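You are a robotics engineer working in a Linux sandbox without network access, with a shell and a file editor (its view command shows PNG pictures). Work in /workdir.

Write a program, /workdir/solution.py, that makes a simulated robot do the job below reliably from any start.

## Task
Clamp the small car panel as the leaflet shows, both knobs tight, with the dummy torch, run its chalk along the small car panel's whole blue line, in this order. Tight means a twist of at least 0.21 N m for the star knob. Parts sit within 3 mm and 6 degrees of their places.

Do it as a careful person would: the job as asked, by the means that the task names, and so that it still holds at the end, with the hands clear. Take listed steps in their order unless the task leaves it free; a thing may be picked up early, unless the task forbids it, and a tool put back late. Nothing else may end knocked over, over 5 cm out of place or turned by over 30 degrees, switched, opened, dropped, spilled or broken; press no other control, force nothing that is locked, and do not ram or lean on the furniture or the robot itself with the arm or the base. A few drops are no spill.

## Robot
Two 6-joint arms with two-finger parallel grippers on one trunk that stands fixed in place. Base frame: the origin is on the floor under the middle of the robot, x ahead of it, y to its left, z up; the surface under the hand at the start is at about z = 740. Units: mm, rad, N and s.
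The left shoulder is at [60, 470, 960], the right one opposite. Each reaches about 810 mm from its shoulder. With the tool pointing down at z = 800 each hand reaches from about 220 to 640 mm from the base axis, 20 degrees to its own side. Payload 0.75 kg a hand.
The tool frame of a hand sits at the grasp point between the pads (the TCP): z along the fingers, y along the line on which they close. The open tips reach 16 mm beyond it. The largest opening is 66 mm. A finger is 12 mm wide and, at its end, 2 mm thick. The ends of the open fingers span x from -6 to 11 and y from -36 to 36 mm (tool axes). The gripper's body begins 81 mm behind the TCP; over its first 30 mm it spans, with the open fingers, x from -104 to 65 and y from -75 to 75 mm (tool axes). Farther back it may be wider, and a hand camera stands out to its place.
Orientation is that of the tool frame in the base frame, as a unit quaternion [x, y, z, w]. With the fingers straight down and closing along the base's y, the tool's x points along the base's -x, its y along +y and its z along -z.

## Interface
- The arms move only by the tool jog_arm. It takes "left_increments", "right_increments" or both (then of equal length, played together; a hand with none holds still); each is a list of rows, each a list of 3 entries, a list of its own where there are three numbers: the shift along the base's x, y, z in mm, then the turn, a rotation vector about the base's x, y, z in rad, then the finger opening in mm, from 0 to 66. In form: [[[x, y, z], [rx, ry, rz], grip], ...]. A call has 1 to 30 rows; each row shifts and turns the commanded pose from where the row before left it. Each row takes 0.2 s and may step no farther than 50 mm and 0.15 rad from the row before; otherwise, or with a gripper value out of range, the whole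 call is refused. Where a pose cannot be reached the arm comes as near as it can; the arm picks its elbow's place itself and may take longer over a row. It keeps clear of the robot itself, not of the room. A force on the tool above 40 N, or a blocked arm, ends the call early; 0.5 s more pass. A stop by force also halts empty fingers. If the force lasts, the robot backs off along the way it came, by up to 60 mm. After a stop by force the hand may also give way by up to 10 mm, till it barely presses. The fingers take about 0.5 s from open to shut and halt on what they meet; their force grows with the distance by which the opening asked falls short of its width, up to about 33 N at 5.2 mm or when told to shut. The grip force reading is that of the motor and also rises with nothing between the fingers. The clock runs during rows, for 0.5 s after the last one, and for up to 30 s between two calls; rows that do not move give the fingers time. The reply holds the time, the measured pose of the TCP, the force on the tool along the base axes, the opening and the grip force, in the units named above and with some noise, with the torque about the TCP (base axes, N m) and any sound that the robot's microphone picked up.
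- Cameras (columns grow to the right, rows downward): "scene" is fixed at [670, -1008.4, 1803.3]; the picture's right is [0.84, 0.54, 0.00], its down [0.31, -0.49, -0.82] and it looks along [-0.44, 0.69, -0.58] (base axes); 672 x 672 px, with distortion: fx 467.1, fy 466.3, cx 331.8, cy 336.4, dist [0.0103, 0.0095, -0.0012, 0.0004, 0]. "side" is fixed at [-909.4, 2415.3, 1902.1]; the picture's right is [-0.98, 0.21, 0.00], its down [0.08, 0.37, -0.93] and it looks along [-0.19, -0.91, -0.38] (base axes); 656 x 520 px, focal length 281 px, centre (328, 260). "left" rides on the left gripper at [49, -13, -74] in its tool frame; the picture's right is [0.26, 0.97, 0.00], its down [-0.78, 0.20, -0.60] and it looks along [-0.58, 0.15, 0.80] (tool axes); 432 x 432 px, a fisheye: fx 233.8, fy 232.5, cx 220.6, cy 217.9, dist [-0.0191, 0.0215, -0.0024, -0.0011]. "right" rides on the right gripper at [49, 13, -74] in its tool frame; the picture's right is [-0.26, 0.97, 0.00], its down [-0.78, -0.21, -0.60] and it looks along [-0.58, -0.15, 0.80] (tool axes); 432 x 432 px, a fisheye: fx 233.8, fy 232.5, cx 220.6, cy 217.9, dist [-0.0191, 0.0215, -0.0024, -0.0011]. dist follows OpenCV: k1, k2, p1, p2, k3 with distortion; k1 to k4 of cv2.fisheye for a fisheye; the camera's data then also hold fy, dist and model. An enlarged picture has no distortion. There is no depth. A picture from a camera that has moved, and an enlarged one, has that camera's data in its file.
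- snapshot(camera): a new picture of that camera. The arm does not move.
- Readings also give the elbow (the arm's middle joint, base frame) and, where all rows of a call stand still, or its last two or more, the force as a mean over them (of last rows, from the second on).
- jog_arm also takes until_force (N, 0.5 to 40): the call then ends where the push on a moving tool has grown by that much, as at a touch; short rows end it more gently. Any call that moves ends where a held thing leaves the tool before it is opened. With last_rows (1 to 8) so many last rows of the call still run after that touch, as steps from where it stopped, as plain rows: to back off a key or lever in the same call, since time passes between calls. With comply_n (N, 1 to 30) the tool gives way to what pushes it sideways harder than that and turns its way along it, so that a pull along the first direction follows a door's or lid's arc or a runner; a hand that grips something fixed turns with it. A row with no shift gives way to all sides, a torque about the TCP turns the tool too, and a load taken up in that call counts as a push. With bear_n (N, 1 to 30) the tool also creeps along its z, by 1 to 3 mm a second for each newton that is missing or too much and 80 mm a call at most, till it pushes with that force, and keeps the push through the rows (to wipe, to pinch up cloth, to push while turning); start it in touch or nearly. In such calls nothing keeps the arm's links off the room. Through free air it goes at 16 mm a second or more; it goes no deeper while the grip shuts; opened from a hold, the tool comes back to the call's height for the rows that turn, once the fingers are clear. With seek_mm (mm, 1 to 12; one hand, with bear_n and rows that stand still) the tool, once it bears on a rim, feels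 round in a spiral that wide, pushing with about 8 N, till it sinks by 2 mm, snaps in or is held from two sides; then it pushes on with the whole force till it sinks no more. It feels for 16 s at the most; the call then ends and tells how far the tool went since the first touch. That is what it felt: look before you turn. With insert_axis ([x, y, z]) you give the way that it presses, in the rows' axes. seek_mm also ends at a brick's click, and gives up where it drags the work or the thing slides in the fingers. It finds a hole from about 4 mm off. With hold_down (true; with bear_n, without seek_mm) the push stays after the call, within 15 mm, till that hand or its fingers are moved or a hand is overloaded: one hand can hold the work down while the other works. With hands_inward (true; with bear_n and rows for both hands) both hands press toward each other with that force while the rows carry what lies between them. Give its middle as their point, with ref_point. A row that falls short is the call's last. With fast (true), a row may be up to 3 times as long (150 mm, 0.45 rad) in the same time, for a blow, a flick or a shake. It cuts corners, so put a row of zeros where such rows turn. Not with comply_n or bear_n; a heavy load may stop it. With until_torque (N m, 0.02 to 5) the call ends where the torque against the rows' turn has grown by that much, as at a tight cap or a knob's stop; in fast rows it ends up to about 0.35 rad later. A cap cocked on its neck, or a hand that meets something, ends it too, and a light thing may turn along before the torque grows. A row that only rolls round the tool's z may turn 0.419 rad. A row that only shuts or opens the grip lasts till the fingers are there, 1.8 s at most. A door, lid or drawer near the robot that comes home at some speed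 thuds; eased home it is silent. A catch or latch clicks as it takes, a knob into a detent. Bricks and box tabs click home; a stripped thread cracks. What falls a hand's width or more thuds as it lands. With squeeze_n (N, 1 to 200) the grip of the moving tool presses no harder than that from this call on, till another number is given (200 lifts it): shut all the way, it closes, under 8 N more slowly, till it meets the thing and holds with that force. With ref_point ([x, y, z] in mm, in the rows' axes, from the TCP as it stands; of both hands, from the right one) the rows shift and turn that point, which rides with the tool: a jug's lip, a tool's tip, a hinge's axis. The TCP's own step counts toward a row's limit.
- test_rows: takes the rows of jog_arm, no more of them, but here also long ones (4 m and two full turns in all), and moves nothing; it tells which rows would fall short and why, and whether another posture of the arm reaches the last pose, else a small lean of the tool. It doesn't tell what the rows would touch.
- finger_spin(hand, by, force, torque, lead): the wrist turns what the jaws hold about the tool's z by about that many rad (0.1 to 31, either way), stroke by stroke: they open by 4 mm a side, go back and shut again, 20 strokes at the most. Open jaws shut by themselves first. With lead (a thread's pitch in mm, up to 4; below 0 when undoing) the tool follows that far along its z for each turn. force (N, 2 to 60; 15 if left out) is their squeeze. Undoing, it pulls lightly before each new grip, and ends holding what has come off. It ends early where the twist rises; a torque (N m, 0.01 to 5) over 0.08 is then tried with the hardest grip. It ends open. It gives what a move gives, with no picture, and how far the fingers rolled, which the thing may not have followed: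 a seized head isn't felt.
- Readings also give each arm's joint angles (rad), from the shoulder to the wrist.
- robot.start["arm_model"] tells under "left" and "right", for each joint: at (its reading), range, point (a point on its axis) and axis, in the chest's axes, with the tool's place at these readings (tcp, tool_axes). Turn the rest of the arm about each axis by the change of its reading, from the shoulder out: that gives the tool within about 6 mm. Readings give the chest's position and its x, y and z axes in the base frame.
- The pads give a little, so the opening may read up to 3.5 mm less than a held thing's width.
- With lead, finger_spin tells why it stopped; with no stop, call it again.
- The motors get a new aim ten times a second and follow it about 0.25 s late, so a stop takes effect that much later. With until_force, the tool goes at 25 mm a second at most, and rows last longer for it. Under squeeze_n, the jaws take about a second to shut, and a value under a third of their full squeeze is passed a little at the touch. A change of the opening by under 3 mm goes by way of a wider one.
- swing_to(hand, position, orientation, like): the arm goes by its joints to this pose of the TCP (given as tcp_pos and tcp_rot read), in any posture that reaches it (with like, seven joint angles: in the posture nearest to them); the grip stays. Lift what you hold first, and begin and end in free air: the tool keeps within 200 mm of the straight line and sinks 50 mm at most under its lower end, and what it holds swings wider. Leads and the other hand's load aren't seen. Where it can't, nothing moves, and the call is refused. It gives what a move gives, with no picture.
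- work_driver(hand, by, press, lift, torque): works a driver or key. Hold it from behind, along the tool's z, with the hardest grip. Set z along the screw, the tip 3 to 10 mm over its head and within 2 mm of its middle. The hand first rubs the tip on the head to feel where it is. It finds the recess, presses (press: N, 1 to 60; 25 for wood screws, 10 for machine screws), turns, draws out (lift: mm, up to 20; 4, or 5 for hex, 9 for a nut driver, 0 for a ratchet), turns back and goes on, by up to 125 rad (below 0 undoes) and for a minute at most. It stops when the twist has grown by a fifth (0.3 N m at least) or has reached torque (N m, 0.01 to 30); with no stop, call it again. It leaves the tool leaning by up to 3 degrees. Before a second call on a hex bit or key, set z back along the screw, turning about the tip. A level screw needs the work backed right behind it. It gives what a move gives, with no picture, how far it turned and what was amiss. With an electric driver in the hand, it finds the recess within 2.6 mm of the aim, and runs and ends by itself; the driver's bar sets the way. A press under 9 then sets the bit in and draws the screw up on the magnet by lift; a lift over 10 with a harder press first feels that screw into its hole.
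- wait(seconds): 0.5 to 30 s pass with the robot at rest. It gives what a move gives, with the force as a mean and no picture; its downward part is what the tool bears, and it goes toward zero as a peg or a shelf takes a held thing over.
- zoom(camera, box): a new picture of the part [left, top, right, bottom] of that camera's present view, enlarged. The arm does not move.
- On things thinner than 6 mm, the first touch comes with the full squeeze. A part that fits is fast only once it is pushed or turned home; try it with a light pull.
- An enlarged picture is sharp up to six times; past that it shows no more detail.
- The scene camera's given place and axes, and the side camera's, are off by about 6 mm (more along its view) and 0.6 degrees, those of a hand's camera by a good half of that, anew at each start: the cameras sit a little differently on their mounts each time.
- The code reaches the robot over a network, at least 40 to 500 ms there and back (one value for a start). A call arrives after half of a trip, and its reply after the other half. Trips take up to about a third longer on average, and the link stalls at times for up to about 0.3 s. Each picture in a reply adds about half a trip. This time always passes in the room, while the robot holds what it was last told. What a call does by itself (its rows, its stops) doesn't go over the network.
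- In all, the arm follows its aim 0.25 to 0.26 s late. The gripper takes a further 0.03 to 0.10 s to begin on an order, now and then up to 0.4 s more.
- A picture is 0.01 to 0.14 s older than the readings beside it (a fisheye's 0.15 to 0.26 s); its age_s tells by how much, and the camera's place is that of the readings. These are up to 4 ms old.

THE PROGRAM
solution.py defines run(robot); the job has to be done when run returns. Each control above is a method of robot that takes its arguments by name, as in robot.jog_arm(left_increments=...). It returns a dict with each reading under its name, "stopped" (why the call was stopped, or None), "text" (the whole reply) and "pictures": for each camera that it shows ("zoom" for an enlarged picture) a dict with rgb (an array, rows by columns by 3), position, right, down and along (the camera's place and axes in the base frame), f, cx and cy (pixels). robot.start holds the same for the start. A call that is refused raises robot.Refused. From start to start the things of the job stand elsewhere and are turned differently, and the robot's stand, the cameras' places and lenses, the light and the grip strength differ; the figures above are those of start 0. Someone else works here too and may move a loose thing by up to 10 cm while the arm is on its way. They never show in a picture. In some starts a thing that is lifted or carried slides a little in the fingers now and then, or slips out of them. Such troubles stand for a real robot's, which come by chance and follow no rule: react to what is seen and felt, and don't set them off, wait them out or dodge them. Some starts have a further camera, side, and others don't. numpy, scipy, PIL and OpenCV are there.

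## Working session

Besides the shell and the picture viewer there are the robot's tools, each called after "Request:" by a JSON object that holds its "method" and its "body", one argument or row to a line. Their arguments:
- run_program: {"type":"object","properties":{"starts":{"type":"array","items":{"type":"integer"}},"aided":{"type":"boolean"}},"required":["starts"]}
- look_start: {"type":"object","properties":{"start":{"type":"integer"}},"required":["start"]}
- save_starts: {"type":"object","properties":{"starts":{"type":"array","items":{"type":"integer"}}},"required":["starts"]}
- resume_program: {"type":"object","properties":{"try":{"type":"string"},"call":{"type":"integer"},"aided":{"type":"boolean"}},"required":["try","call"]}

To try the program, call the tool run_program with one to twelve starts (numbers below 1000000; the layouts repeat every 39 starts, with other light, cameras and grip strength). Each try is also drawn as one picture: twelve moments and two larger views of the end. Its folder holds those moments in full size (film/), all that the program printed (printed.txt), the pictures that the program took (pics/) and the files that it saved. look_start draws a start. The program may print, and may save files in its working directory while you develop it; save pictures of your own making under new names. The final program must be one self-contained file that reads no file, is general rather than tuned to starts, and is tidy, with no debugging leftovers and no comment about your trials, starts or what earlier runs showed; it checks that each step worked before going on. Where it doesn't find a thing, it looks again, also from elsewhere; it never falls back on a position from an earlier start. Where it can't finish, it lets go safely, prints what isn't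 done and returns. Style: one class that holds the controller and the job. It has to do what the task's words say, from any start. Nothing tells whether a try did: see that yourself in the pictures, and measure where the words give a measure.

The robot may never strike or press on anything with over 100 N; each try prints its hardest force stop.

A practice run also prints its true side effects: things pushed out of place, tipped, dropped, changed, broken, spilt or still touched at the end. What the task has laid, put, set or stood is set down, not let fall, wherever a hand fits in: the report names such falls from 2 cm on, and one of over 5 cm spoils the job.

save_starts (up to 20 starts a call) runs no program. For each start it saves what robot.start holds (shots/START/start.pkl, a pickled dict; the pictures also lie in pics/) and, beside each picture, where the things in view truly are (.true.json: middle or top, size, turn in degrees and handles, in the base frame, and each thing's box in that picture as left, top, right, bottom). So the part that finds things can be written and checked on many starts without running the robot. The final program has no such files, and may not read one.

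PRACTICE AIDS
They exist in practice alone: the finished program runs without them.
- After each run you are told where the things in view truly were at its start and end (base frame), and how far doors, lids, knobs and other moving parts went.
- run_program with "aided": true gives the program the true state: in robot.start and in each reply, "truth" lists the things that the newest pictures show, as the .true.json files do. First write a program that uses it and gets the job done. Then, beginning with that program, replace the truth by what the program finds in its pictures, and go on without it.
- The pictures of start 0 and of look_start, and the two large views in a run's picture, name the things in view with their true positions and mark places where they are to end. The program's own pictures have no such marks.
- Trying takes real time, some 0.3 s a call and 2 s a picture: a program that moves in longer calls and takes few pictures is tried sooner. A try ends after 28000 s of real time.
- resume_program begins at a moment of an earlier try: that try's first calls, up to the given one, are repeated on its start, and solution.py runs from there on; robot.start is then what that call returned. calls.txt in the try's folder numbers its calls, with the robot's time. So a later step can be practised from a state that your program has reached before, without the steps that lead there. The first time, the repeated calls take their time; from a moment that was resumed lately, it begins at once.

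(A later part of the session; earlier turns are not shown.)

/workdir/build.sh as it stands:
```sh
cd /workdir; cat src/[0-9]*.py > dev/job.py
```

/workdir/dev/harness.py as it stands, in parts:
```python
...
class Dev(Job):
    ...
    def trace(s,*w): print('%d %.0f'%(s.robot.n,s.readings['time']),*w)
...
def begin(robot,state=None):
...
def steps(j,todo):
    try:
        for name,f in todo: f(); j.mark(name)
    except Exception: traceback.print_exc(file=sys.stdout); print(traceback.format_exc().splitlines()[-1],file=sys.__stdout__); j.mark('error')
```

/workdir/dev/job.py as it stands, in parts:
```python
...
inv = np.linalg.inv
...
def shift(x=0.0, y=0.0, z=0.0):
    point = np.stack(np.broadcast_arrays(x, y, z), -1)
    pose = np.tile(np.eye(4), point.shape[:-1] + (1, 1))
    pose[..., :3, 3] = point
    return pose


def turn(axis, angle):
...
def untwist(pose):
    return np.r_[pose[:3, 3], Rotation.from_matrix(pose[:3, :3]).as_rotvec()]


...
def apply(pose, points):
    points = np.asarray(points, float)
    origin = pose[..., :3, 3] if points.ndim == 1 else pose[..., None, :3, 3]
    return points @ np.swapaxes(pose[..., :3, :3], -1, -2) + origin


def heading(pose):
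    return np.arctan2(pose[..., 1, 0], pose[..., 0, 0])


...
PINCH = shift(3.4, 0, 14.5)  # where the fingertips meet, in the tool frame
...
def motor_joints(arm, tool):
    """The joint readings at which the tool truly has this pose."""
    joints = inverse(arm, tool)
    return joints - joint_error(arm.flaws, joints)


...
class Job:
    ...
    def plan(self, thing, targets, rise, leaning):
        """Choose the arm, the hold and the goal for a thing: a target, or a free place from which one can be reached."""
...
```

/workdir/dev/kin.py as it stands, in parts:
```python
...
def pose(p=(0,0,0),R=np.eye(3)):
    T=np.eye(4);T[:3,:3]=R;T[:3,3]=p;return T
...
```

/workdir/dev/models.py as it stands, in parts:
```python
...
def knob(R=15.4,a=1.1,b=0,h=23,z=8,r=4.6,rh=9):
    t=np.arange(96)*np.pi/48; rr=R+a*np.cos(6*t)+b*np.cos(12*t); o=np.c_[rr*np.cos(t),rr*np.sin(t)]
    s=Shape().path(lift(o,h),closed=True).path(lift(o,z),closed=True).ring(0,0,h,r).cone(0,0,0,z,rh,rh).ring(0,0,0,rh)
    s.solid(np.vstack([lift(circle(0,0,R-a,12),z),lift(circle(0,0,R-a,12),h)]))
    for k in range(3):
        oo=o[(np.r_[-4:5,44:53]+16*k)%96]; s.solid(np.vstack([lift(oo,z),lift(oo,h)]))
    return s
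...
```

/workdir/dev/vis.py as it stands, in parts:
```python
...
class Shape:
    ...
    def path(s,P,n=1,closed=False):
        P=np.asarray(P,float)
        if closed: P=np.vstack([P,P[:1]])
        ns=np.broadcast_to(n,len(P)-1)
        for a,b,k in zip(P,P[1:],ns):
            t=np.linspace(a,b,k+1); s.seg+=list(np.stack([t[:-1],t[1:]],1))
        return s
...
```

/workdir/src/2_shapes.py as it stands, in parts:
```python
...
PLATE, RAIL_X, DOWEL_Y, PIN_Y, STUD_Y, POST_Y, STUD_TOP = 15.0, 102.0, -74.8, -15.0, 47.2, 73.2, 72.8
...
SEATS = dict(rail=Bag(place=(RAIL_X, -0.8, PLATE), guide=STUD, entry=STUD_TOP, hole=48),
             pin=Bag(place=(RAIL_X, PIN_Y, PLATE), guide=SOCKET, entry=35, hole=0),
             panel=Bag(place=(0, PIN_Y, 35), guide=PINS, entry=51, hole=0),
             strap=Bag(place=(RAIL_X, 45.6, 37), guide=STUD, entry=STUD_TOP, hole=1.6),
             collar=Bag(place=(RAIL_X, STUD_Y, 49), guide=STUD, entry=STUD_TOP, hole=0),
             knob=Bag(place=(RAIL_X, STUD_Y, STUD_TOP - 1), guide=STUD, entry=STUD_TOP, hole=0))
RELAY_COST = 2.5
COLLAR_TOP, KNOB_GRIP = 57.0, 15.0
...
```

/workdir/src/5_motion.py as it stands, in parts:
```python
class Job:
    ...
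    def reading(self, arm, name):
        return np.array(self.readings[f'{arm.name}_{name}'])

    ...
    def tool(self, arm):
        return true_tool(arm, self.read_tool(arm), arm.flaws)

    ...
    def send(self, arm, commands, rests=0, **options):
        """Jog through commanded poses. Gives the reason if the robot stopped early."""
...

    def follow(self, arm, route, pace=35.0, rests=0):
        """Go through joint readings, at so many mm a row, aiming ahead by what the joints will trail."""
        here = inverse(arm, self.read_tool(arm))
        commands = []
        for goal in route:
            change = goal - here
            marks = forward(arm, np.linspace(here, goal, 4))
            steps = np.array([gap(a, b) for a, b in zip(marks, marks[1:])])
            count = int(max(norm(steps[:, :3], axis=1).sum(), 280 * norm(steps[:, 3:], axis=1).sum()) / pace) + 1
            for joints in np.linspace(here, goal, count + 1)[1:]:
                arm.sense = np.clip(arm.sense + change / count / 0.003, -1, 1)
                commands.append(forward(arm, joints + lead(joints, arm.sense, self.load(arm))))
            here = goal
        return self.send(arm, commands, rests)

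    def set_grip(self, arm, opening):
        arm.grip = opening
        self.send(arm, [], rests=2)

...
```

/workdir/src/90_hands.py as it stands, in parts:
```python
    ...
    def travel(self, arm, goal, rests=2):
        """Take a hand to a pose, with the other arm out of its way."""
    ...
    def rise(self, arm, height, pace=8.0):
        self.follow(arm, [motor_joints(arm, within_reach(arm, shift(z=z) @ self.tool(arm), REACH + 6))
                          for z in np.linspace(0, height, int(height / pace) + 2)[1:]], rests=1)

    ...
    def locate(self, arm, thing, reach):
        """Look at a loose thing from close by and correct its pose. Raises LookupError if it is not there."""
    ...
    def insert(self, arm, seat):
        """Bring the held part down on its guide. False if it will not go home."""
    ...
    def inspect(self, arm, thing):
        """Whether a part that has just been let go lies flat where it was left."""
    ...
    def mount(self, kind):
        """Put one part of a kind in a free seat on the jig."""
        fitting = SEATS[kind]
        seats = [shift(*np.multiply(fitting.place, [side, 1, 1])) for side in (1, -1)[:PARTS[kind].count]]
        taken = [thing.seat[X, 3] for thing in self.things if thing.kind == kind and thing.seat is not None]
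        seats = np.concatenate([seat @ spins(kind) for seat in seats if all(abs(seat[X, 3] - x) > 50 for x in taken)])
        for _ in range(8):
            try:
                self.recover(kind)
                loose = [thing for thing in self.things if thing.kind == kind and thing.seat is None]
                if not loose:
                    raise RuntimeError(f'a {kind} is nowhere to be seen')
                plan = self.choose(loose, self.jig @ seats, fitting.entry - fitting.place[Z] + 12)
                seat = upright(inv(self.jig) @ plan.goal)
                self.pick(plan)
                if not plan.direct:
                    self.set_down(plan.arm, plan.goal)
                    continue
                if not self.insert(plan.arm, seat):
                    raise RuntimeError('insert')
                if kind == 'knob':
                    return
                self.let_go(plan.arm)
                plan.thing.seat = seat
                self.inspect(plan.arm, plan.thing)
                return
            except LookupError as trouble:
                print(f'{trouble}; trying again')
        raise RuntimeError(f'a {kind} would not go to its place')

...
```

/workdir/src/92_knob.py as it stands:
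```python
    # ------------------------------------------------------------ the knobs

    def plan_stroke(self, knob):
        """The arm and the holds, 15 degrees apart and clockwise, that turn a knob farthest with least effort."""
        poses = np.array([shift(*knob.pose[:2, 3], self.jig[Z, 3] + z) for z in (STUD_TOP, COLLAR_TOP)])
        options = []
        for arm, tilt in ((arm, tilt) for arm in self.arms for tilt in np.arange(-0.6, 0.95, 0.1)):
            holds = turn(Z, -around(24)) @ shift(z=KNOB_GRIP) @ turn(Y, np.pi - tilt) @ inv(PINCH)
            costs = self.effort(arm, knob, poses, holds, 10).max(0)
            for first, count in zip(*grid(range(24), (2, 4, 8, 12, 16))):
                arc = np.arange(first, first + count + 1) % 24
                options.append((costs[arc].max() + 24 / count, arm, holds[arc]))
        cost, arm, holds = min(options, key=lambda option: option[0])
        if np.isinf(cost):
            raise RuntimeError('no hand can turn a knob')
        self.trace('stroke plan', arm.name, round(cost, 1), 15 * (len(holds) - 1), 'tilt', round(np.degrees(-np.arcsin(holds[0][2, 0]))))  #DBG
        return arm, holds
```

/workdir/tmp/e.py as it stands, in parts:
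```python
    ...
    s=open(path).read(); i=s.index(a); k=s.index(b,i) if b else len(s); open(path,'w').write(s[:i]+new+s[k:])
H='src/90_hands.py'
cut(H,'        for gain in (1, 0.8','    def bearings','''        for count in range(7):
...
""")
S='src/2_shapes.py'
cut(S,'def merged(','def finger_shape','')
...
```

View /workdir/tmp/a.png

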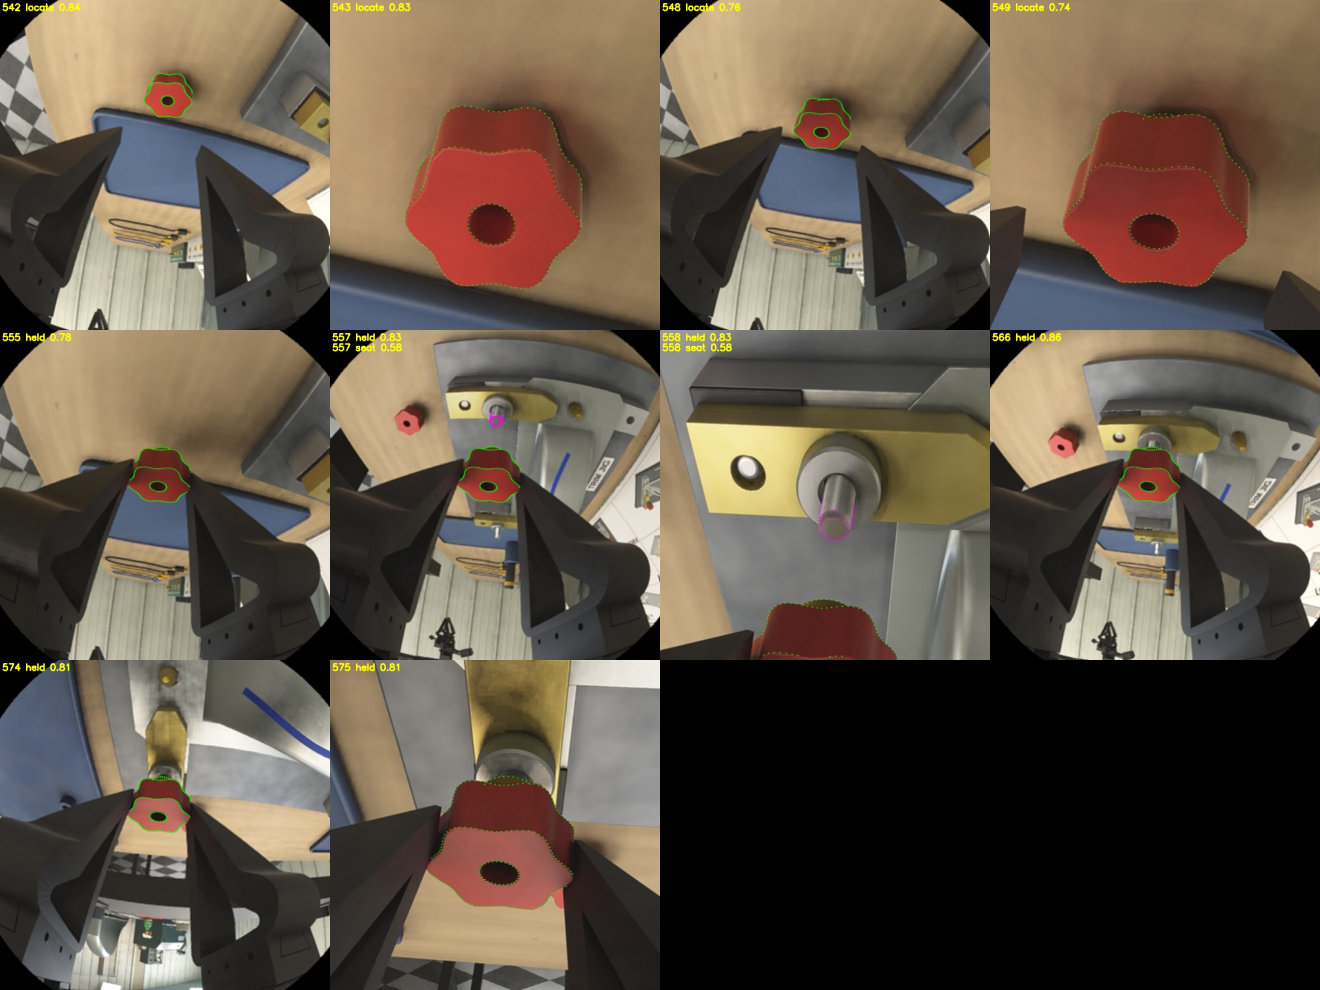

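```bash
cd /workdir && cat >> src/92_knob.py <<'E'
    def tighten(self, knob):
        arm, holds = self.plan_stroke(knob)
        arm.grip = 54
        self.travel(arm, shift(*knob.pose[:3, 3] + [0, 0, 22]) @ holds[0])
        self.locate(arm, knob, 4)
        centre = knob.pose[:3, 3].copy()
        for _ in range(int(9 * 24 / (len(holds) - 1))):
            arc = motor_joints(arm, shift(*centre) @ holds)
            self.follow(arm, arc[:1], 12)
            def st(tag):  #DBG
                self.trace(tag, apply(self.tool(arm), PINCH[:3, 3]) - centre - [0, 0, KNOB_GRIP], round(np.degrees(heading(self.tool(arm) @ inv(holds[0])))), self.reading(arm, 'ft_force'), self.reading(arm, 'ft_torque').tolist(), self.reading(arm, 'width'))  #DBG
            st('open')  #DBG
            self.set_grip(arm, 0)
            st('shut')  #DBG
            stopped = self.follow(arm, motor_joints(arm, shift(*centre - [0, 0, 2]) @ holds[1:]), until_torque=0.3)
            st('turned')  #DBG
            if stopped:
                return arm, centre
            self.set_grip(arm, 54)
            centre[Z] -= 1.25 * (len(holds) - 1) / 24
            self.follow(arm, arc[-2::-1], 40)
            knob.pose = shift(*centre) @ turn(Z, heading(knob.pose))
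            self.locate(arm, knob, 12)  #DBG
            self.trace(untwist(inv(self.jig) @ knob.pose) * [1, 1, 1, 57, 57, 57])  #DBG

E
python3 - <<'E'
import sys; sys.path.insert(0,'tools'); from ed import *
sub('src/2_shapes.py',"STUD_TOP - 1), guide","64.5), guide")
sub('src/5_motion.py',"pace=35.0, rests=0):","pace=35.0, rests=0, **options):","return self.send(arm, commands, rests)","return self.send(arm, commands, rests, **options)")
sub('src/90_hands.py',"""                if kind == 'knob':
                    return
""","","""                self.inspect(plan.arm, plan.thing)
                return
""","""                self.inspect(plan.arm, plan.thing)
                return plan.thing
""")
sub('src/92_knob.py',"(STUD_TOP, COLLAR_TOP)","(SEATS['knob'].place[Z], COLLAR_TOP)")
E
sh build.sh; cat > solution.py <<'E'
import sys; sys.path.insert(0,'/workdir/dev')
from harness import *
def run(robot):
    j=begin(robot,'020_start11/mark_collar2.pkl')
    K=[]
    def test(k):
        arm,c=j.tighten(K[k]); print(j.readings['text'])
        T=j.tool(arm)
        for k in range(0,14):
            j.follow(arm,[motor_joints(arm,shift(*c)@turn(Z,-0.06*k)@shift(*-c)@T)],rests=3)
            j.trace('more',k,round(np.degrees(heading(j.tool(arm)@inv(T))),1),j.reading(arm,'ft_force'),j.reading(arm,'ft_torque').tolist(),j.reading(arm,'width'),[t['yaw'] for t in j.robot.truth if 'knob' in t['name']],j.readings['text'].split('chest axes')[1][60:],j.readings['text'].split('time:')[0])
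        j.set_grip(arm,54); j.rise(arm,40)
    steps(j,[('knob1',lambda:K.append(j.mount('knob'))),('knob2',lambda:K.append(j.mount('knob'))),('t2',lambda:test(1)),('t1',lambda:test(0))])
E
```

```text
(no output)
```

Request:
{"method": "resume_program", "body": {
  "try": "020_start11",
  "call": 540,
  "aided": true
}}

```text
start 11: the program ran to its end; ended at 1605 s after 343 calls; force stops 0; side effects: none; picture: runs/025_start11/film.png
truly, at the start (base frame, mm): trim jig middle [520.0, 89.0, 777.0], turned 89.0 degrees; jig rail middle [393.0, 486.0, 756.0], turned -94.0 degrees; locating pin middle [325.0, 101.0, 758.0], turned 115.0 degrees; jig rail middle [387.0, 411.0, 756.0], turned -94.0 degrees; locating pin middle [276.0, 135.0, 758.0], turned -119.0 degrees; small car panel middle [535.0, 404.0, 771.0], turned -94.0 degrees; jig strap middle [463.0, -343.0, 746.0], turned -69.0 degrees; jig strap middle [299.0, 14.0, 746.0], turned 77.0 degrees; thrust collar middle [435.0, -232.0, 749.0], turned 95.0 degrees; thrust collar middle [396.0, -177.0, 749.0], turned -176.0 degrees; star knob middle [372.0, 162.0, 751.0], turned 22.0 degrees; star knob middle [351.0, -55.0, 751.0], turned 134.0 degrees; dummy torch middle [504.0, -225.0, 810.0], turned -90.0 degrees; blue clamp tray middle [420.0, -185.0, 772.0], turned -90.0 degrees; blue panel tray middle [435.0, 412.0, 749.0], turned -94.0 degrees; black plug middle [493.0, -495.0, 749.0], turned -90.0 degrees
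truly, at the end (base frame, mm): trim jig middle [520.0, 89.0, 777.0], turned 89.0 degrees; jig rail middle [522.0, 191.0, 766.0], turned 89.0 degrees; jig rail middle [520.0, -13.0, 766.0], turned 89.0 degrees; locating pin middle [536.0, 190.0, 773.0], turned 88.0 degrees; small car panel middle [535.0, 88.0, 801.0], turned 90.0 degrees; jig strap middle [474.0, -13.0, 783.0], turned 89.0 degrees; jig strap middle [476.0, 191.0, 783.0], turned 89.0 degrees; thrust collar middle [471.0, -13.0, 793.0], turned 155.0 degrees; thrust collar middle [474.0, 191.0, 793.0], turned -176.0 degrees; star knob middle [472.0, -12.0, 808.0], turned -84.0 degrees; star knob middle [475.0, 192.0, 808.0], turned 89.0 degrees; dummy torch middle [504.0, -225.0, 810.0], turned -90.0 degrees; blue panel tray middle [435.0, 412.0, 749.0], turned -94.0 degrees; black hose middle [358.0, -545.0, 744.0]; jig leaflet middle [759.0, 23.0, 873.0], turned -89.0 degrees; black plug middle [493.0, -495.0, 749.0], turned -90.0 degrees
MARK knob1 call 570
MARK knob2 call 626
MARK t2 call 777
MARK t1 call 883
```

```bash
cd /workdir; grep -v "lower\|route\|^left\|^right\|locate\|held" runs/025*/log.txt | cut -c1-160
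```

```text
resume: time 839.4 saved 839.4
540 839 == plan knob left 0.0 tilt 21 0.0 [353.5 -54.1 740.1] [474.8 192.9 803.8] True
545 849   hover [-0.5  0.3 -2.7] [0. 0. 0.] [0.1 0.3 0. ]
552 856 gripped 31.1 [-0.5 -0.4  0.3  0.3  0.2 -0.8]
557 864 guide 0.55 41 [-0.3 -0.9 -0. ]
559 869   hover [-2.1 -0.5 -1.5] [0. 0. 0.] [-0.1  0.5  0.1]
560 871   hover [-0.4  0.1 -1.3] [-1.9 -0.4 -1.4] [ 0.1  0.4 -0.1]
566 877 inserted knob [0.2 1.3 0.1] [-0.2 -0.5  0.3] entry 8.3
569 881 inspect knob 0.84 [ 1.1  1.   0.5  0.1 -0.8  0.4]
570 883 MARK knob1 real 60 cpu 2
570 883 == plan knob left 0.1 tilt 28 0.0 [371.7 162.2 741.1] [474.3 -11.1 803.1] True
575 894   hover [-1.4  0.4 -1.1] [0. 0. 0.] [0.5 0.  0.1]
576 896   hover [-1.7  0.8 -1.1] [-1.2  0.4 -1. ] [0.8 0.1 0.4]
577 898   hover [0.2 0.5 0.5] [-2.3  0.9 -1.7] [0.6 0.1 0.2]
584 905 gripped 32.1 [-0.6  0.1  0.3  0.2 -0.4  0.4]
589 914 guide 0.61 46 [-0.9 -0.4 -0. ]
591 918   hover [-0.9  1.3 -2.5] [0. 0. 0.] [0.5 0.2 0.2]
592 920   hover [-0.3  0.7 -0. ] [-0.9  1.1 -2.2] [0.2 0.1 0.1]
593 922   hover [ 0.2 -0.7 -0.2] [-1.   1.6 -2.2] [0.4 0.1 0.3]
596 924 inserted knob [0.1 1.7 9.9] [ 0.   0.3 -0.5] entry 8.3
597 926   hover [ 0.6 -2.   0.5] [-1.   1.6 -2.2] [0.  0.2 0.2]
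598 928   hover [-0.5 -0.5 -1. ] [-0.5 -0.2 -1.8] [0.3 0.1 0. ]
602 932 inserted knob [-0.4  0.1  6.9] [-0.3  1.7  0.3] entry 8.3
603 934   hover [ 0.2 -0.5 -0.5] [-0.5 -0.2 -1.8] [0.3 0.1 0.1]
607 938 inserted knob [-1.7  0.5  8. ] [0.5 6.3 0.5] entry 8.3
609 942   hover [-1.2  0.3 -1.5] [-0.5 -0.2 -1.8] [0.4 0.1 0.2]
610 943   hover [0.3 0.7 0.4] [-1.6  0.  -3.2] [ 0.2 -0.1  0.3]
611 945   hover [-0.2 -0.1  0.1] [-1.4  0.5 -3. ] [ 0.2 -0.   0.1]
615 949 inserted knob [2.9 0.6 9.7] [-1.2  0.5 -0.9] entry 8.3
617 952   hover [ 0.5 -0.2 -0.3] [-1.4  0.5 -3. ] [ 0.3 -0.   0.2]
622 957 inserted knob [-1.3  0.1 -0.6] [-0.  -0.2  0.2] entry 8.3
625 962 inspect knob 0.85 [-1.2  0.8  0.8  0.3 -0.7  0.7]
626 964 MARK knob2 real 214 cpu 3
626 964 stroke plan right 3.7 120 tilt 40
632 979 open [-1.2 -1.  -2.1] 0 [0.  0.3 2.1] [-0.06, 0.11, 0.02] 53.8
633 981 shut [ 0.  -1.3 -3. ] 0 [-0.2 -0.2  3.8] [-0.04, 0.03, -0.05] 31.8
634 987 turned [-2.   2.2 -2.6] -119 [-4.6 -7.7  2.3] [-0.09, 0.05, 0.12] 31.8
638 993 [-102.8   47.2   65.4    0.2   -0.3 -134.7]
639 995 open [ 1.7 -0.7 -0.7] 0 [3.  2.8 0.1] [0.02, 0.05, -0.09] 54.4
640 997 shut [ 0.  -0.7 -0.9] 0 [4.8 2.5 2.3] [0.01, -0.15, 0.02] 32.2
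641 1002 turned [-1.3  2.1 -0.6] -119 [-7.6 -9.9  3.9] [-0.11, 0.06, 0.1] 32.2
645 1009 [-102.8   47.6   65.1    0.1   -0.3 -135.2]
646 1011 open [ 2.7 -0.1 -0.7] -1 [-4.3 -2.7  0.5] [-0.03, 0.05, -0.01] 54.3
647 1013 shut [ 0.2  0.  -0.7] 0 [-3.7 -3.3  3.3] [-0.07, 0.07, 0.0] 31.6
648 1019 turned [-0.6  1.9 -0.8] -119 [ -6.5 -10.2   3.6] [-0.06, 0.05, 0.12] 31.6
652 1026 [-102.3   48.1   64.4    0.5   -0.1 -137.7]
653 1028 open [3.  0.2 0.7] 0 [-5.1 -3.6  0.5] [0.04, -0.04, -0.03] 53.8
654 1030 shut [-0.2  1.5  1.1] 1 [-7.9 -5.9  1.2] [0.01, -0.01, -0.07] 31.8
655 1036 turned [0.5 1.5 1.4] -120 [-7.1 -9.8  4.9] [-0.07, 0.04, 0.09] 31.7
659 1042 [-102.7   47.5   64.5    0.4   -0.  -144.9]
660 1045 open [ 2.9 -0.7 -0.7] 0 [ 5.3  3.4 -0.9] [0.03, 0.06, -0.01] 53.5
661 1046 shut [ 0.4 -0.7 -1.1] 0 [3.8 1.9 2. ] [-0.1, -0.02, 0.06] 31.6
662 1052 turned [-1.5  2.1 -0.7] -119 [ -8.2 -11.2   4. ] [0.07, -0.15, 0.09] 30.8
666 1058 [-102.8   47.4   63.6    0.1   -0.3 -148.6]
667 1061 open [ 2.8 -0.  -0.4] -1 [-4.  -3.4  1.2] [0.03, 0.07, -0.03] 54.5
668 1062 shut [ 0.1 -0.2 -0.5] 0 [-10.2  -9.6   4.6] [0.13, -0.16, -0.09] 31.2
669 1068 turned [-0.9  2.2 -0.2] -120 [ -7.7 -11.1   6.5] [0.04, -0.12, 0.08] 31.1
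673 1075 [-103.    47.7   63.3    0.3    0.  -150.5]
674 1077 open [ 1.8 -0.8 -1.9] 0 [ 0.5  1.2 -1.4] [0.04, -0.02, 0.01] 54.0
675 1079 shut [ 0.4 -0.9 -2. ] 0 [-1.1 -0.4  0.6] [0.21, -0.11, -0.04] 31.3
676 1085 turned [-1.6  2.2 -1.8] -120 [ -9.3 -11.1   3.4] [0.15, -0.16, 0.09] 31.3
680 1091 [-102.9   47.4   62.8    0.1   -0.  -149.2]
681 1094 open [ 0.9  0.3 -1.4] 0 [ 1.   0.9 -0.8] [-0.06, 0.01, 0.01] 54.4
682 1096 shut [ 0.1 -0.5 -1.1] 0 [-3.  -0.7 -0.4] [0.06, -0.04, 0.0] 31.1
683 1102 turned [-1.1  2.1 -1. ] -120 [ -7.5 -10.5   4.5] [0.13, -0.18, 0.1] 31.1
687 1109 [-103.    47.3   62.3    0.1   -0.  -149.5]
688 1111 open [ 3.1  0.4 -0.5] 0 [ 7.5  5.4 -1.6] [0.02, -0.02, -0.03] 54.1
689 1113 shut [ 0.  -0.4 -0.1] 0 [-1.2  0.6  0.6] [0.14, 0.02, -0.04] 31.1
690 1120 turned [-1.   1.9  0.2] -120 [ -8.6 -11.9   5.2] [0.11, -0.18, 0.04] 30.9
694 1126 [-102.1   47.6   62.1    0.5   -0.1 -150.6]
695 1128 open [ 2.3 -0.  -0.9] 0 [ 1.2  1.3 -0.7] [0.01, 0.0, -0.06] 54.1
696 1131 shut [-0.1 -0.2 -1.1] 0 [3.5 3.2 0.2] [-0.07, 0.1, 0.03] 31.1
697 1136 turned [-0.9  2.  -0.7] -120 [ -9.3 -13.1   5.9] [0.09, -0.09, 0.08] 31.1
701 1142 [-102.3   47.2   62.     0.2   -0.1 -150.4]
702 1145 open [ 1.   1.4 -0.9] 0 [ 2.7  2.9 -0.9] [-0.02, 0.08, 0.0] 54.1
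703 1146 shut [-0.4  1.6 -1.1] 0 [-0.3  0.7 -0.2] [0.12, 0.01, -0.06] 31.1
704 1153 turned [ 0.4  1.8 -0.7] -120 [ -7.2 -10.7   4.2] [-0.06, 0.06, 0.07] 31.1
708 1159 [-102.8   47.7   61.7    0.4   -0.2 -150.7]
709 1162 open [ 2.6 -0.1 -1.9] 0 [ 7.4  5.5 -2.8] [-0.03, -0.01, 0.07] 54.5
710 1164 shut [ 0.3 -0.5 -1.5] 0 [ 3.4  2.6 -0.4] [0.17, -0.16, -0.03] 31.1
711 1171 turned [-0.9  2.2 -1.3] -120 [ -9.6 -13.5   4.5] [0.07, 0.05, 0.08] 31.0
715 1177 [-103.3   47.7   61.1    0.2   -0.  -150.4]
716 1180 open [ 1.5  1.2 -1.8] 0 [ 6.6  5.  -2.2] [-0.04, 0.05, -0.02] 53.7
717 1181 shut [-0.1  0.6 -2.6] 0 [ 2.5  3.1 -0.1] [0.09, -0.05, -0.05] 31.2
718 1187 turned [-0.1  1.9 -2.5] -120 [ -7.5 -11.5   4.1] [0.06, -0.23, 0.07] 31.2
722 1193 [-103.    47.    61.     0.1   -0.1 -149.4]
723 1196 open [ 1.1  1.6 -2.9] 0 [ 7.6  5.5 -2.6] [0.01, 0.05, -0.03] 54.5
724 1197 shut [-0.2  1.3 -1.9] 0 [5.4 5.1 0.5] [0.03, 0.21, 0.09] 31.3
725 1203 turned [ 0.7  1.4 -1.9] -120 [ -7.5 -11.4   4.6] [0.13, -0.16, 0.09] 31.3
729 1209 [-102.7   47.5   60.9    0.7    0.  -149.9]
730 1212 open [ 2.5  1.8 -2.5] 0 [ 2.   1.2 -2.3] [-0.06, 0.05, -0.05] 54.1
731 1214 shut [-0.3  1.8 -2.5] 0 [-0.8  0.7 -0.3] [0.11, 0.1, -0.02] 31.1
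732 1220 turned [ 0.9  1.5 -2.1] -120 [ -7.1 -11.9   3.8] [0.09, -0.26, 0.07] 31.0
736 1226 [-103.3   47.1   60.5   -0.    -0.3 -150.7]
737 1229 open [ 0.5  2.2 -3.3] 0 [ 5.4  3.9 -3.3] [0.04, 0.01, -0.02] 54.1
738 1231 shut [-0.5  2.  -2.6] 0 [ 5.5  4.1 -0.5] [-0.27, 0.34, 0.07] 31.1
739 1236 turned [ 1.3  1.6 -2.3] -120 [ -8.2 -11.9   4.1] [0.23, -0.2, 0.09] 31.0
743 1243 [-103.    47.5   59.4    0.3   -0.  -149.2]
744 1245 open [ 0.9  0.3 -4.7] 0 [ 4.4  3.9 -2.7] [0.05, 0.0, -0.08] 54.2
745 1247 shut [ 0.1  0.1 -4.4] 0 [6.9 5.  0. ] [-0.05, 0.33, 0.06] 31.0
746 1253 turned [-0.6  2.  -4.2] -120 [ -7.5 -11.2   3.7] [0.16, -0.2, 0.08] 31.0
750 1259 [-102.5   47.6   59.2    0.6   -0.2 -151.6]
751 1262 open [ 1.1  1.5 -3.1] 0 [ 6.7  4.2 -1.8] [0.04, -0.05, -0.01] 54.4
752 1263 shut [-0.3  0.6 -3.5] 0 [0.  2.9 0. ] [0.26, -0.12, -0.05] 31.4
753 1270 turned [ 0.5  1.7 -3.3] -119 [ -8.1 -11.4   5.6] [0.05, 0.12, 0.3] 31.3
757 1276 [-102.9   47.4   58.5    0.2   -0.1 -149.3]
758 1278 open [ 0.1  1.5 -4.1] 0 [ 3.3  3.  -1.9] [-0.01, -0.02, 0.0] 54.3
759 1280 shut [-0.3  1.4 -3.7] 0 [ 2.2  2.5 -0.3] [0.05, 0.26, -0.05] 31.4
   [760] STOP jog_arm stopped in row 3 (right hand): the torque grew by the amount asked; the commanded pose is now the measured one
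760 1282 turned [-0.5  1.4 -3.4] -9 [-3.  -0.1  0.8] [0.18, -0.21, -0.42] 31.4
time: 1281.8
chest position: [0.2, 0.2, 960.1]
chest axes: [[1.0, 0.0, -0.0002], [0.0, 1.0, -0.0001], [0.0002, 0.0001, 1.0]]
stopped in row 3 (right hand): the torque grew by the amount asked; the commanded pose is now the measured one
761 1284 more 0 0.4 [-6.  -3.9  0.6] [0.09, 0.25, -0.14] 31.3 [-69.0, 119.0]  
762 1285 more 1 -1.6 [ 7.1  5.8 -4.2] [-0.08, 0.09, 0.28] 31.3 [-71.0, 119.0]  
763 1287 more 2 -5.0 [ 8.2  5.5 -3.3] [-0.08, 0.03, 0.32] 31.3 [-74.0, 119.0]  
764 1289 more 3 -8.1 [ 6.5  3.7 -3.5] [-0.06, -0.02, 0.29] 31.3 [-77.0, 119.0]  
765 1291 more 4 -11.6 [ 5.1  3.8 -3.3] [-0.11, 0.05, 0.33] 31.3 [-79.0, 119.0]  
766 1292 more 5 -15.1 [ 6.8  4.6 -4. ] [-0.1, 0.02, 0.34] 31.5 [-82.0, 119.0]  
767 1294 more 6 -18.7 [ 6.4  4.6 -3. ] [-0.03, 0.18, 0.34] 31.6 [-83.0, 119.0]  
768 1296 more 7 -22.7 [ 7.2  5.2 -4.3] [0.05, 0.37, 0.38] 32.2 [-83.0, 119.0]  
769 1298 more 8 -25.5 [ 6.3  6.  -3.5] [-0.18, 0.05, 0.32] 32.2 [-83.0, 119.0]  
770 1300 more 9 -29.6 [ 7.4  6.2 -4. ] [-0.02, 0.36, 0.3] 32.3 [-84.0, 119.0]  
771 1301 more 10 -32.7 [ 5.8  4.6 -3.8] [0.0, 0.37, 0.28] 32.3 [-84.0, 119.0]  
772 1303 more 11 -36.4 [ 3.1  1.9 -3.3] [-0.1, 0.18, 0.03] 32.2 [-84.0, 119.0]  
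773 1305 more 12 -40.0 [ 2.3  1.4 -3.2] [0.13, 0.01, -0.02] 31.7 [-84.0, 119.0]  
774 1307 more 13 -43.7 [ 2.4  1.9 -1. ] [-0.07, 0.47, 0.19] 31.4 [-84.0, 119.0]  
777 1312 MARK t2 real 1115 cpu 7
777 1312 stroke plan left 1.5 240 tilt 17
783 1325 open [-0.6 -0.3 -0.5] -1 [ 0.1 -0.1  0.8] [-0.01, 0.07, -0.05] 54.0
784 1327 shut [-0.2 -0.8 -1.4] 0 [ 0.8 -0.4  3.6] [-0.12, 0.08, -0.01] 32.2
786 1340 turned [ 2.   2.6 -2.2] 121 [-8.6  5.   1.6] [-0.17, -0.07, 0.08] 32.2
791 1350 [100.6  46.2  64.1  -1.    0.3 -88.6]
792 1352 open [-0.1 -0.6 -1.7] 0 [ 0.9 -0.3  0.2] [-0.02, -0.03, 0.01] 54.0
793 1354 shut [-0.  -0.2 -1.9] 0 [-0.6  0.7  0.9] [-0.09, -0.04, -0.06] 32.0
795 1367 turned [ 1.2  2.3 -2.6] 121 [-7.2  4.6  0.5] [-0.1, -0.17, 0.05] 32.0
800 1376 [101.3  47.   63.2  -0.3   0.4 -86.7]
801 1379 open [ 1.3 -1.4  0.9] -1 [-0.8  0.9  1. ] [-0.06, -0.01, -0.08] 54.1
802 1381 shut [ 0.  -1.7  0.4] 0 [-1.8 -0.2  4. ] [0.07, 0.11, -0.06] 31.7
804 1395 turned [ 2.3  2.7 -0.6] 121 [-7.1  4.8  3. ] [-0.01, -0.03, 0.09] 31.9
809 1404 [100.8  46.4  62.7  -0.5   0.1 -81.8]
810 1407 open [ 0.5 -2.2  0.4] 0 [-4.1  2.2  1.1] [0.0, -0.02, 0.0] 53.9
811 1409 shut [ 0.1 -1.7 -0.1] 0 [-4.2  1.9  1.8] [0.02, -0.09, 0.01] 31.6
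813 1421 turned [ 2.6  3.  -1. ] 121 [-6.   5.4  3. ] [0.05, -0.05, 0.12] 31.2
818 1431 [101.   46.8  61.5  -0.4   0.4 -75.7]
819 1434 open [ 0.  -0.4 -1.5] 0 [ 4.  -3.2  0.5] [0.04, 0.02, -0.05] 54.2
820 1436 shut [-0.  -0.3 -1.5] 0 [ 3.4 -2.  -0.7] [0.1, 0.01, -0.06] 31.1
822 1448 turned [ 1.8  2.7 -2.3] 121 [-7.5  4.5  1.1] [0.16, -0.07, 0.07] 31.1
827 1457 [101.1  47.   60.8  -0.3   0.6 -73.8]
828 1460 open [-0.4 -1.6  0.1] 0 [ 2.3 -0.7  1.1] [0.01, 0.04, -0.06] 54.3
829 1462 shut [-0.2 -1.4 -0.1] 0 [-0.1  0.3  1.4] [-0.1, 0.02, -0.06] 31.3
831 1473 turned [ 2.6  2.9 -1.1] 121 [-7.9  5.1  2.1] [0.17, 0.05, 0.12] 31.3
836 1483 [101.   46.9  59.9  -0.3   0.7 -72.5]
837 1486 open [ 1.  -2.4  1.3] -1 [-3.3  2.1  0.7] [0.06, 0.05, -0.05] 53.9
838 1488 shut [ 0.1 -2.8  1. ] 0 [-5.5  2.5  3. ] [-0.12, -0.1, -0.05] 31.1
840 1501 turned [ 3.4  3.6 -0.7] 121 [-5.7  4.5  2.1] [0.21, 0.19, 0.12] 31.1
845 1510 [100.9  46.9  59.1  -0.4   0.7 -71.4]
846 1513 open [-0.6 -1.1 -1.7] 0 [ 3.4 -3.5 -0.4] [0.01, -0.01, -0.03] 54.2
847 1515 shut [-0.3 -1.  -1.7] 0 [ 2.7 -2.5 -0.8] [-0.01, 0.08, -0.03] 31.4
849 1528 turned [ 2.3  2.9 -2.6] 121 [-8.8  6.   1. ] [-0.08, -0.13, 0.07] 31.1
854 1538 [101.   46.7  58.3  -0.3   0.4 -72. ]
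855 1540 open [ 0.3 -2.8  0.6] 0 [ 2.  -1.3  0.6] [-0.02, 0.02, -0.08] 54.2
856 1542 shut [ 0.1 -2.5  0.4] 0 [ 1.8 -2.3  2.5] [-0.02, -0.13, -0.02] 31.1
858 1556 turned [ 3.2  3.5 -0.9] 121 [-8.6  6.7  2.1] [-0.12, -0.14, 0.08] 31.1
863 1566 [101.4  46.9  57.2  -0.3   0.4 -71.6]
864 1568 open [ 0.8 -2.8  0.6] -1 [ 0.2 -2.1  1.4] [0.05, -0.04, -0.04] 54.2
865 1570 shut [-0.1 -2.4  0.1] 0 [-2.2  0.4  1.3] [-0.11, -0.17, -0.05] 31.4
   [866] STOP jog_arm stopped in row 10 (left hand): the torque grew by the amount asked; the commanded pose is now the measured one
866 1574 turned [-2.7 -1.4  0.1] -40 [-0.8  2.9 -2.1] [0.0, -0.08, -0.39] 31.4
time: 1574.2
chest position: [0.2, 0.1, 960.1]
chest axes: [[1.0, 0.0, -0.0001], [0.0, 1.0, 0.0], [0.0001, 0.0, 1.0]]
stopped in row 10 (left hand): the torque grew by the amount asked; the commanded pose is now the measured one
867 1576 more 0 0.7 [-4.4  5.  -5.8] [0.11, 0.03, -0.08] 31.3 [-84.0, 96.0] , 1.0]] 
868 1578 more 1 -1.2 [ 4.8 -4.8 -8.6] [0.17, 0.08, 0.32] 31.3 [-84.0, 96.0] , 1.0]] 
869 1579 more 2 -4.3 [ 3.9 -3.7 -8.5] [-0.08, -0.01, 0.3] 31.4 [-84.0, 94.0] , 1.0]] 
870 1581 more 3 -7.8 [ 3.4 -4.  -6.7] [-0.03, 0.01, 0.37] 31.4 [-84.0, 92.0]  
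871 1583 more 4 -10.9 [ 2.9 -4.  -7.8] [-0.1, 0.1, 0.38] 31.5 [-84.0, 92.0]  
872 1585 more 5 -14.5 [ 2.9 -3.2 -6.4] [0.01, 0.14, 0.39] 31.1 [-84.0, 90.0]  
873 1587 more 6 -18.3 [ 1.3 -4.1 -7.7] [-0.07, 0.15, 0.19] 31.0 [-84.0, 90.0]  
874 1588 more 7 -22.1 [ 1.2 -2.3 -7.1] [0.12, 0.06, 0.17] 30.8 [-84.0, 90.0]  
875 1590 more 8 -25.3 [-1.1 -3.1 -5.7] [0.17, 0.19, 0.26] 30.6 [-84.0, 90.0] , 1.0]] 
876 1592 more 9 -28.9 [-0.7 -3.3 -4.5] [0.26, 0.17, 0.31] 30.0 [-84.0, 90.0] , 1.0]] 
877 1594 more 10 -32.2 [-2.6 -2.6 -4.9] [0.25, 0.17, 0.34] 30.0 [-84.0, 89.0] , 1.0]] 
878 1596 more 11 -36.2 [-5.9  0.6 -4.5] [0.03, 0.06, 0.12] 28.9 [-84.0, 89.0] , 1.0]] 
879 1597 more 12 -39.5 [-6.2  0.3 -3.4] [0.25, 0.2, 0.16] 27.6 [-84.0, 89.0] , 1.0]] 
880 1599 more 13 -42.9 [-8.3  2.6 -1.6] [0.2, 0.21, 0.22] 26.6 [-84.0, 89.0] , 1.0]] 
883 1605 MARK t1 real 1690 cpu 10
```

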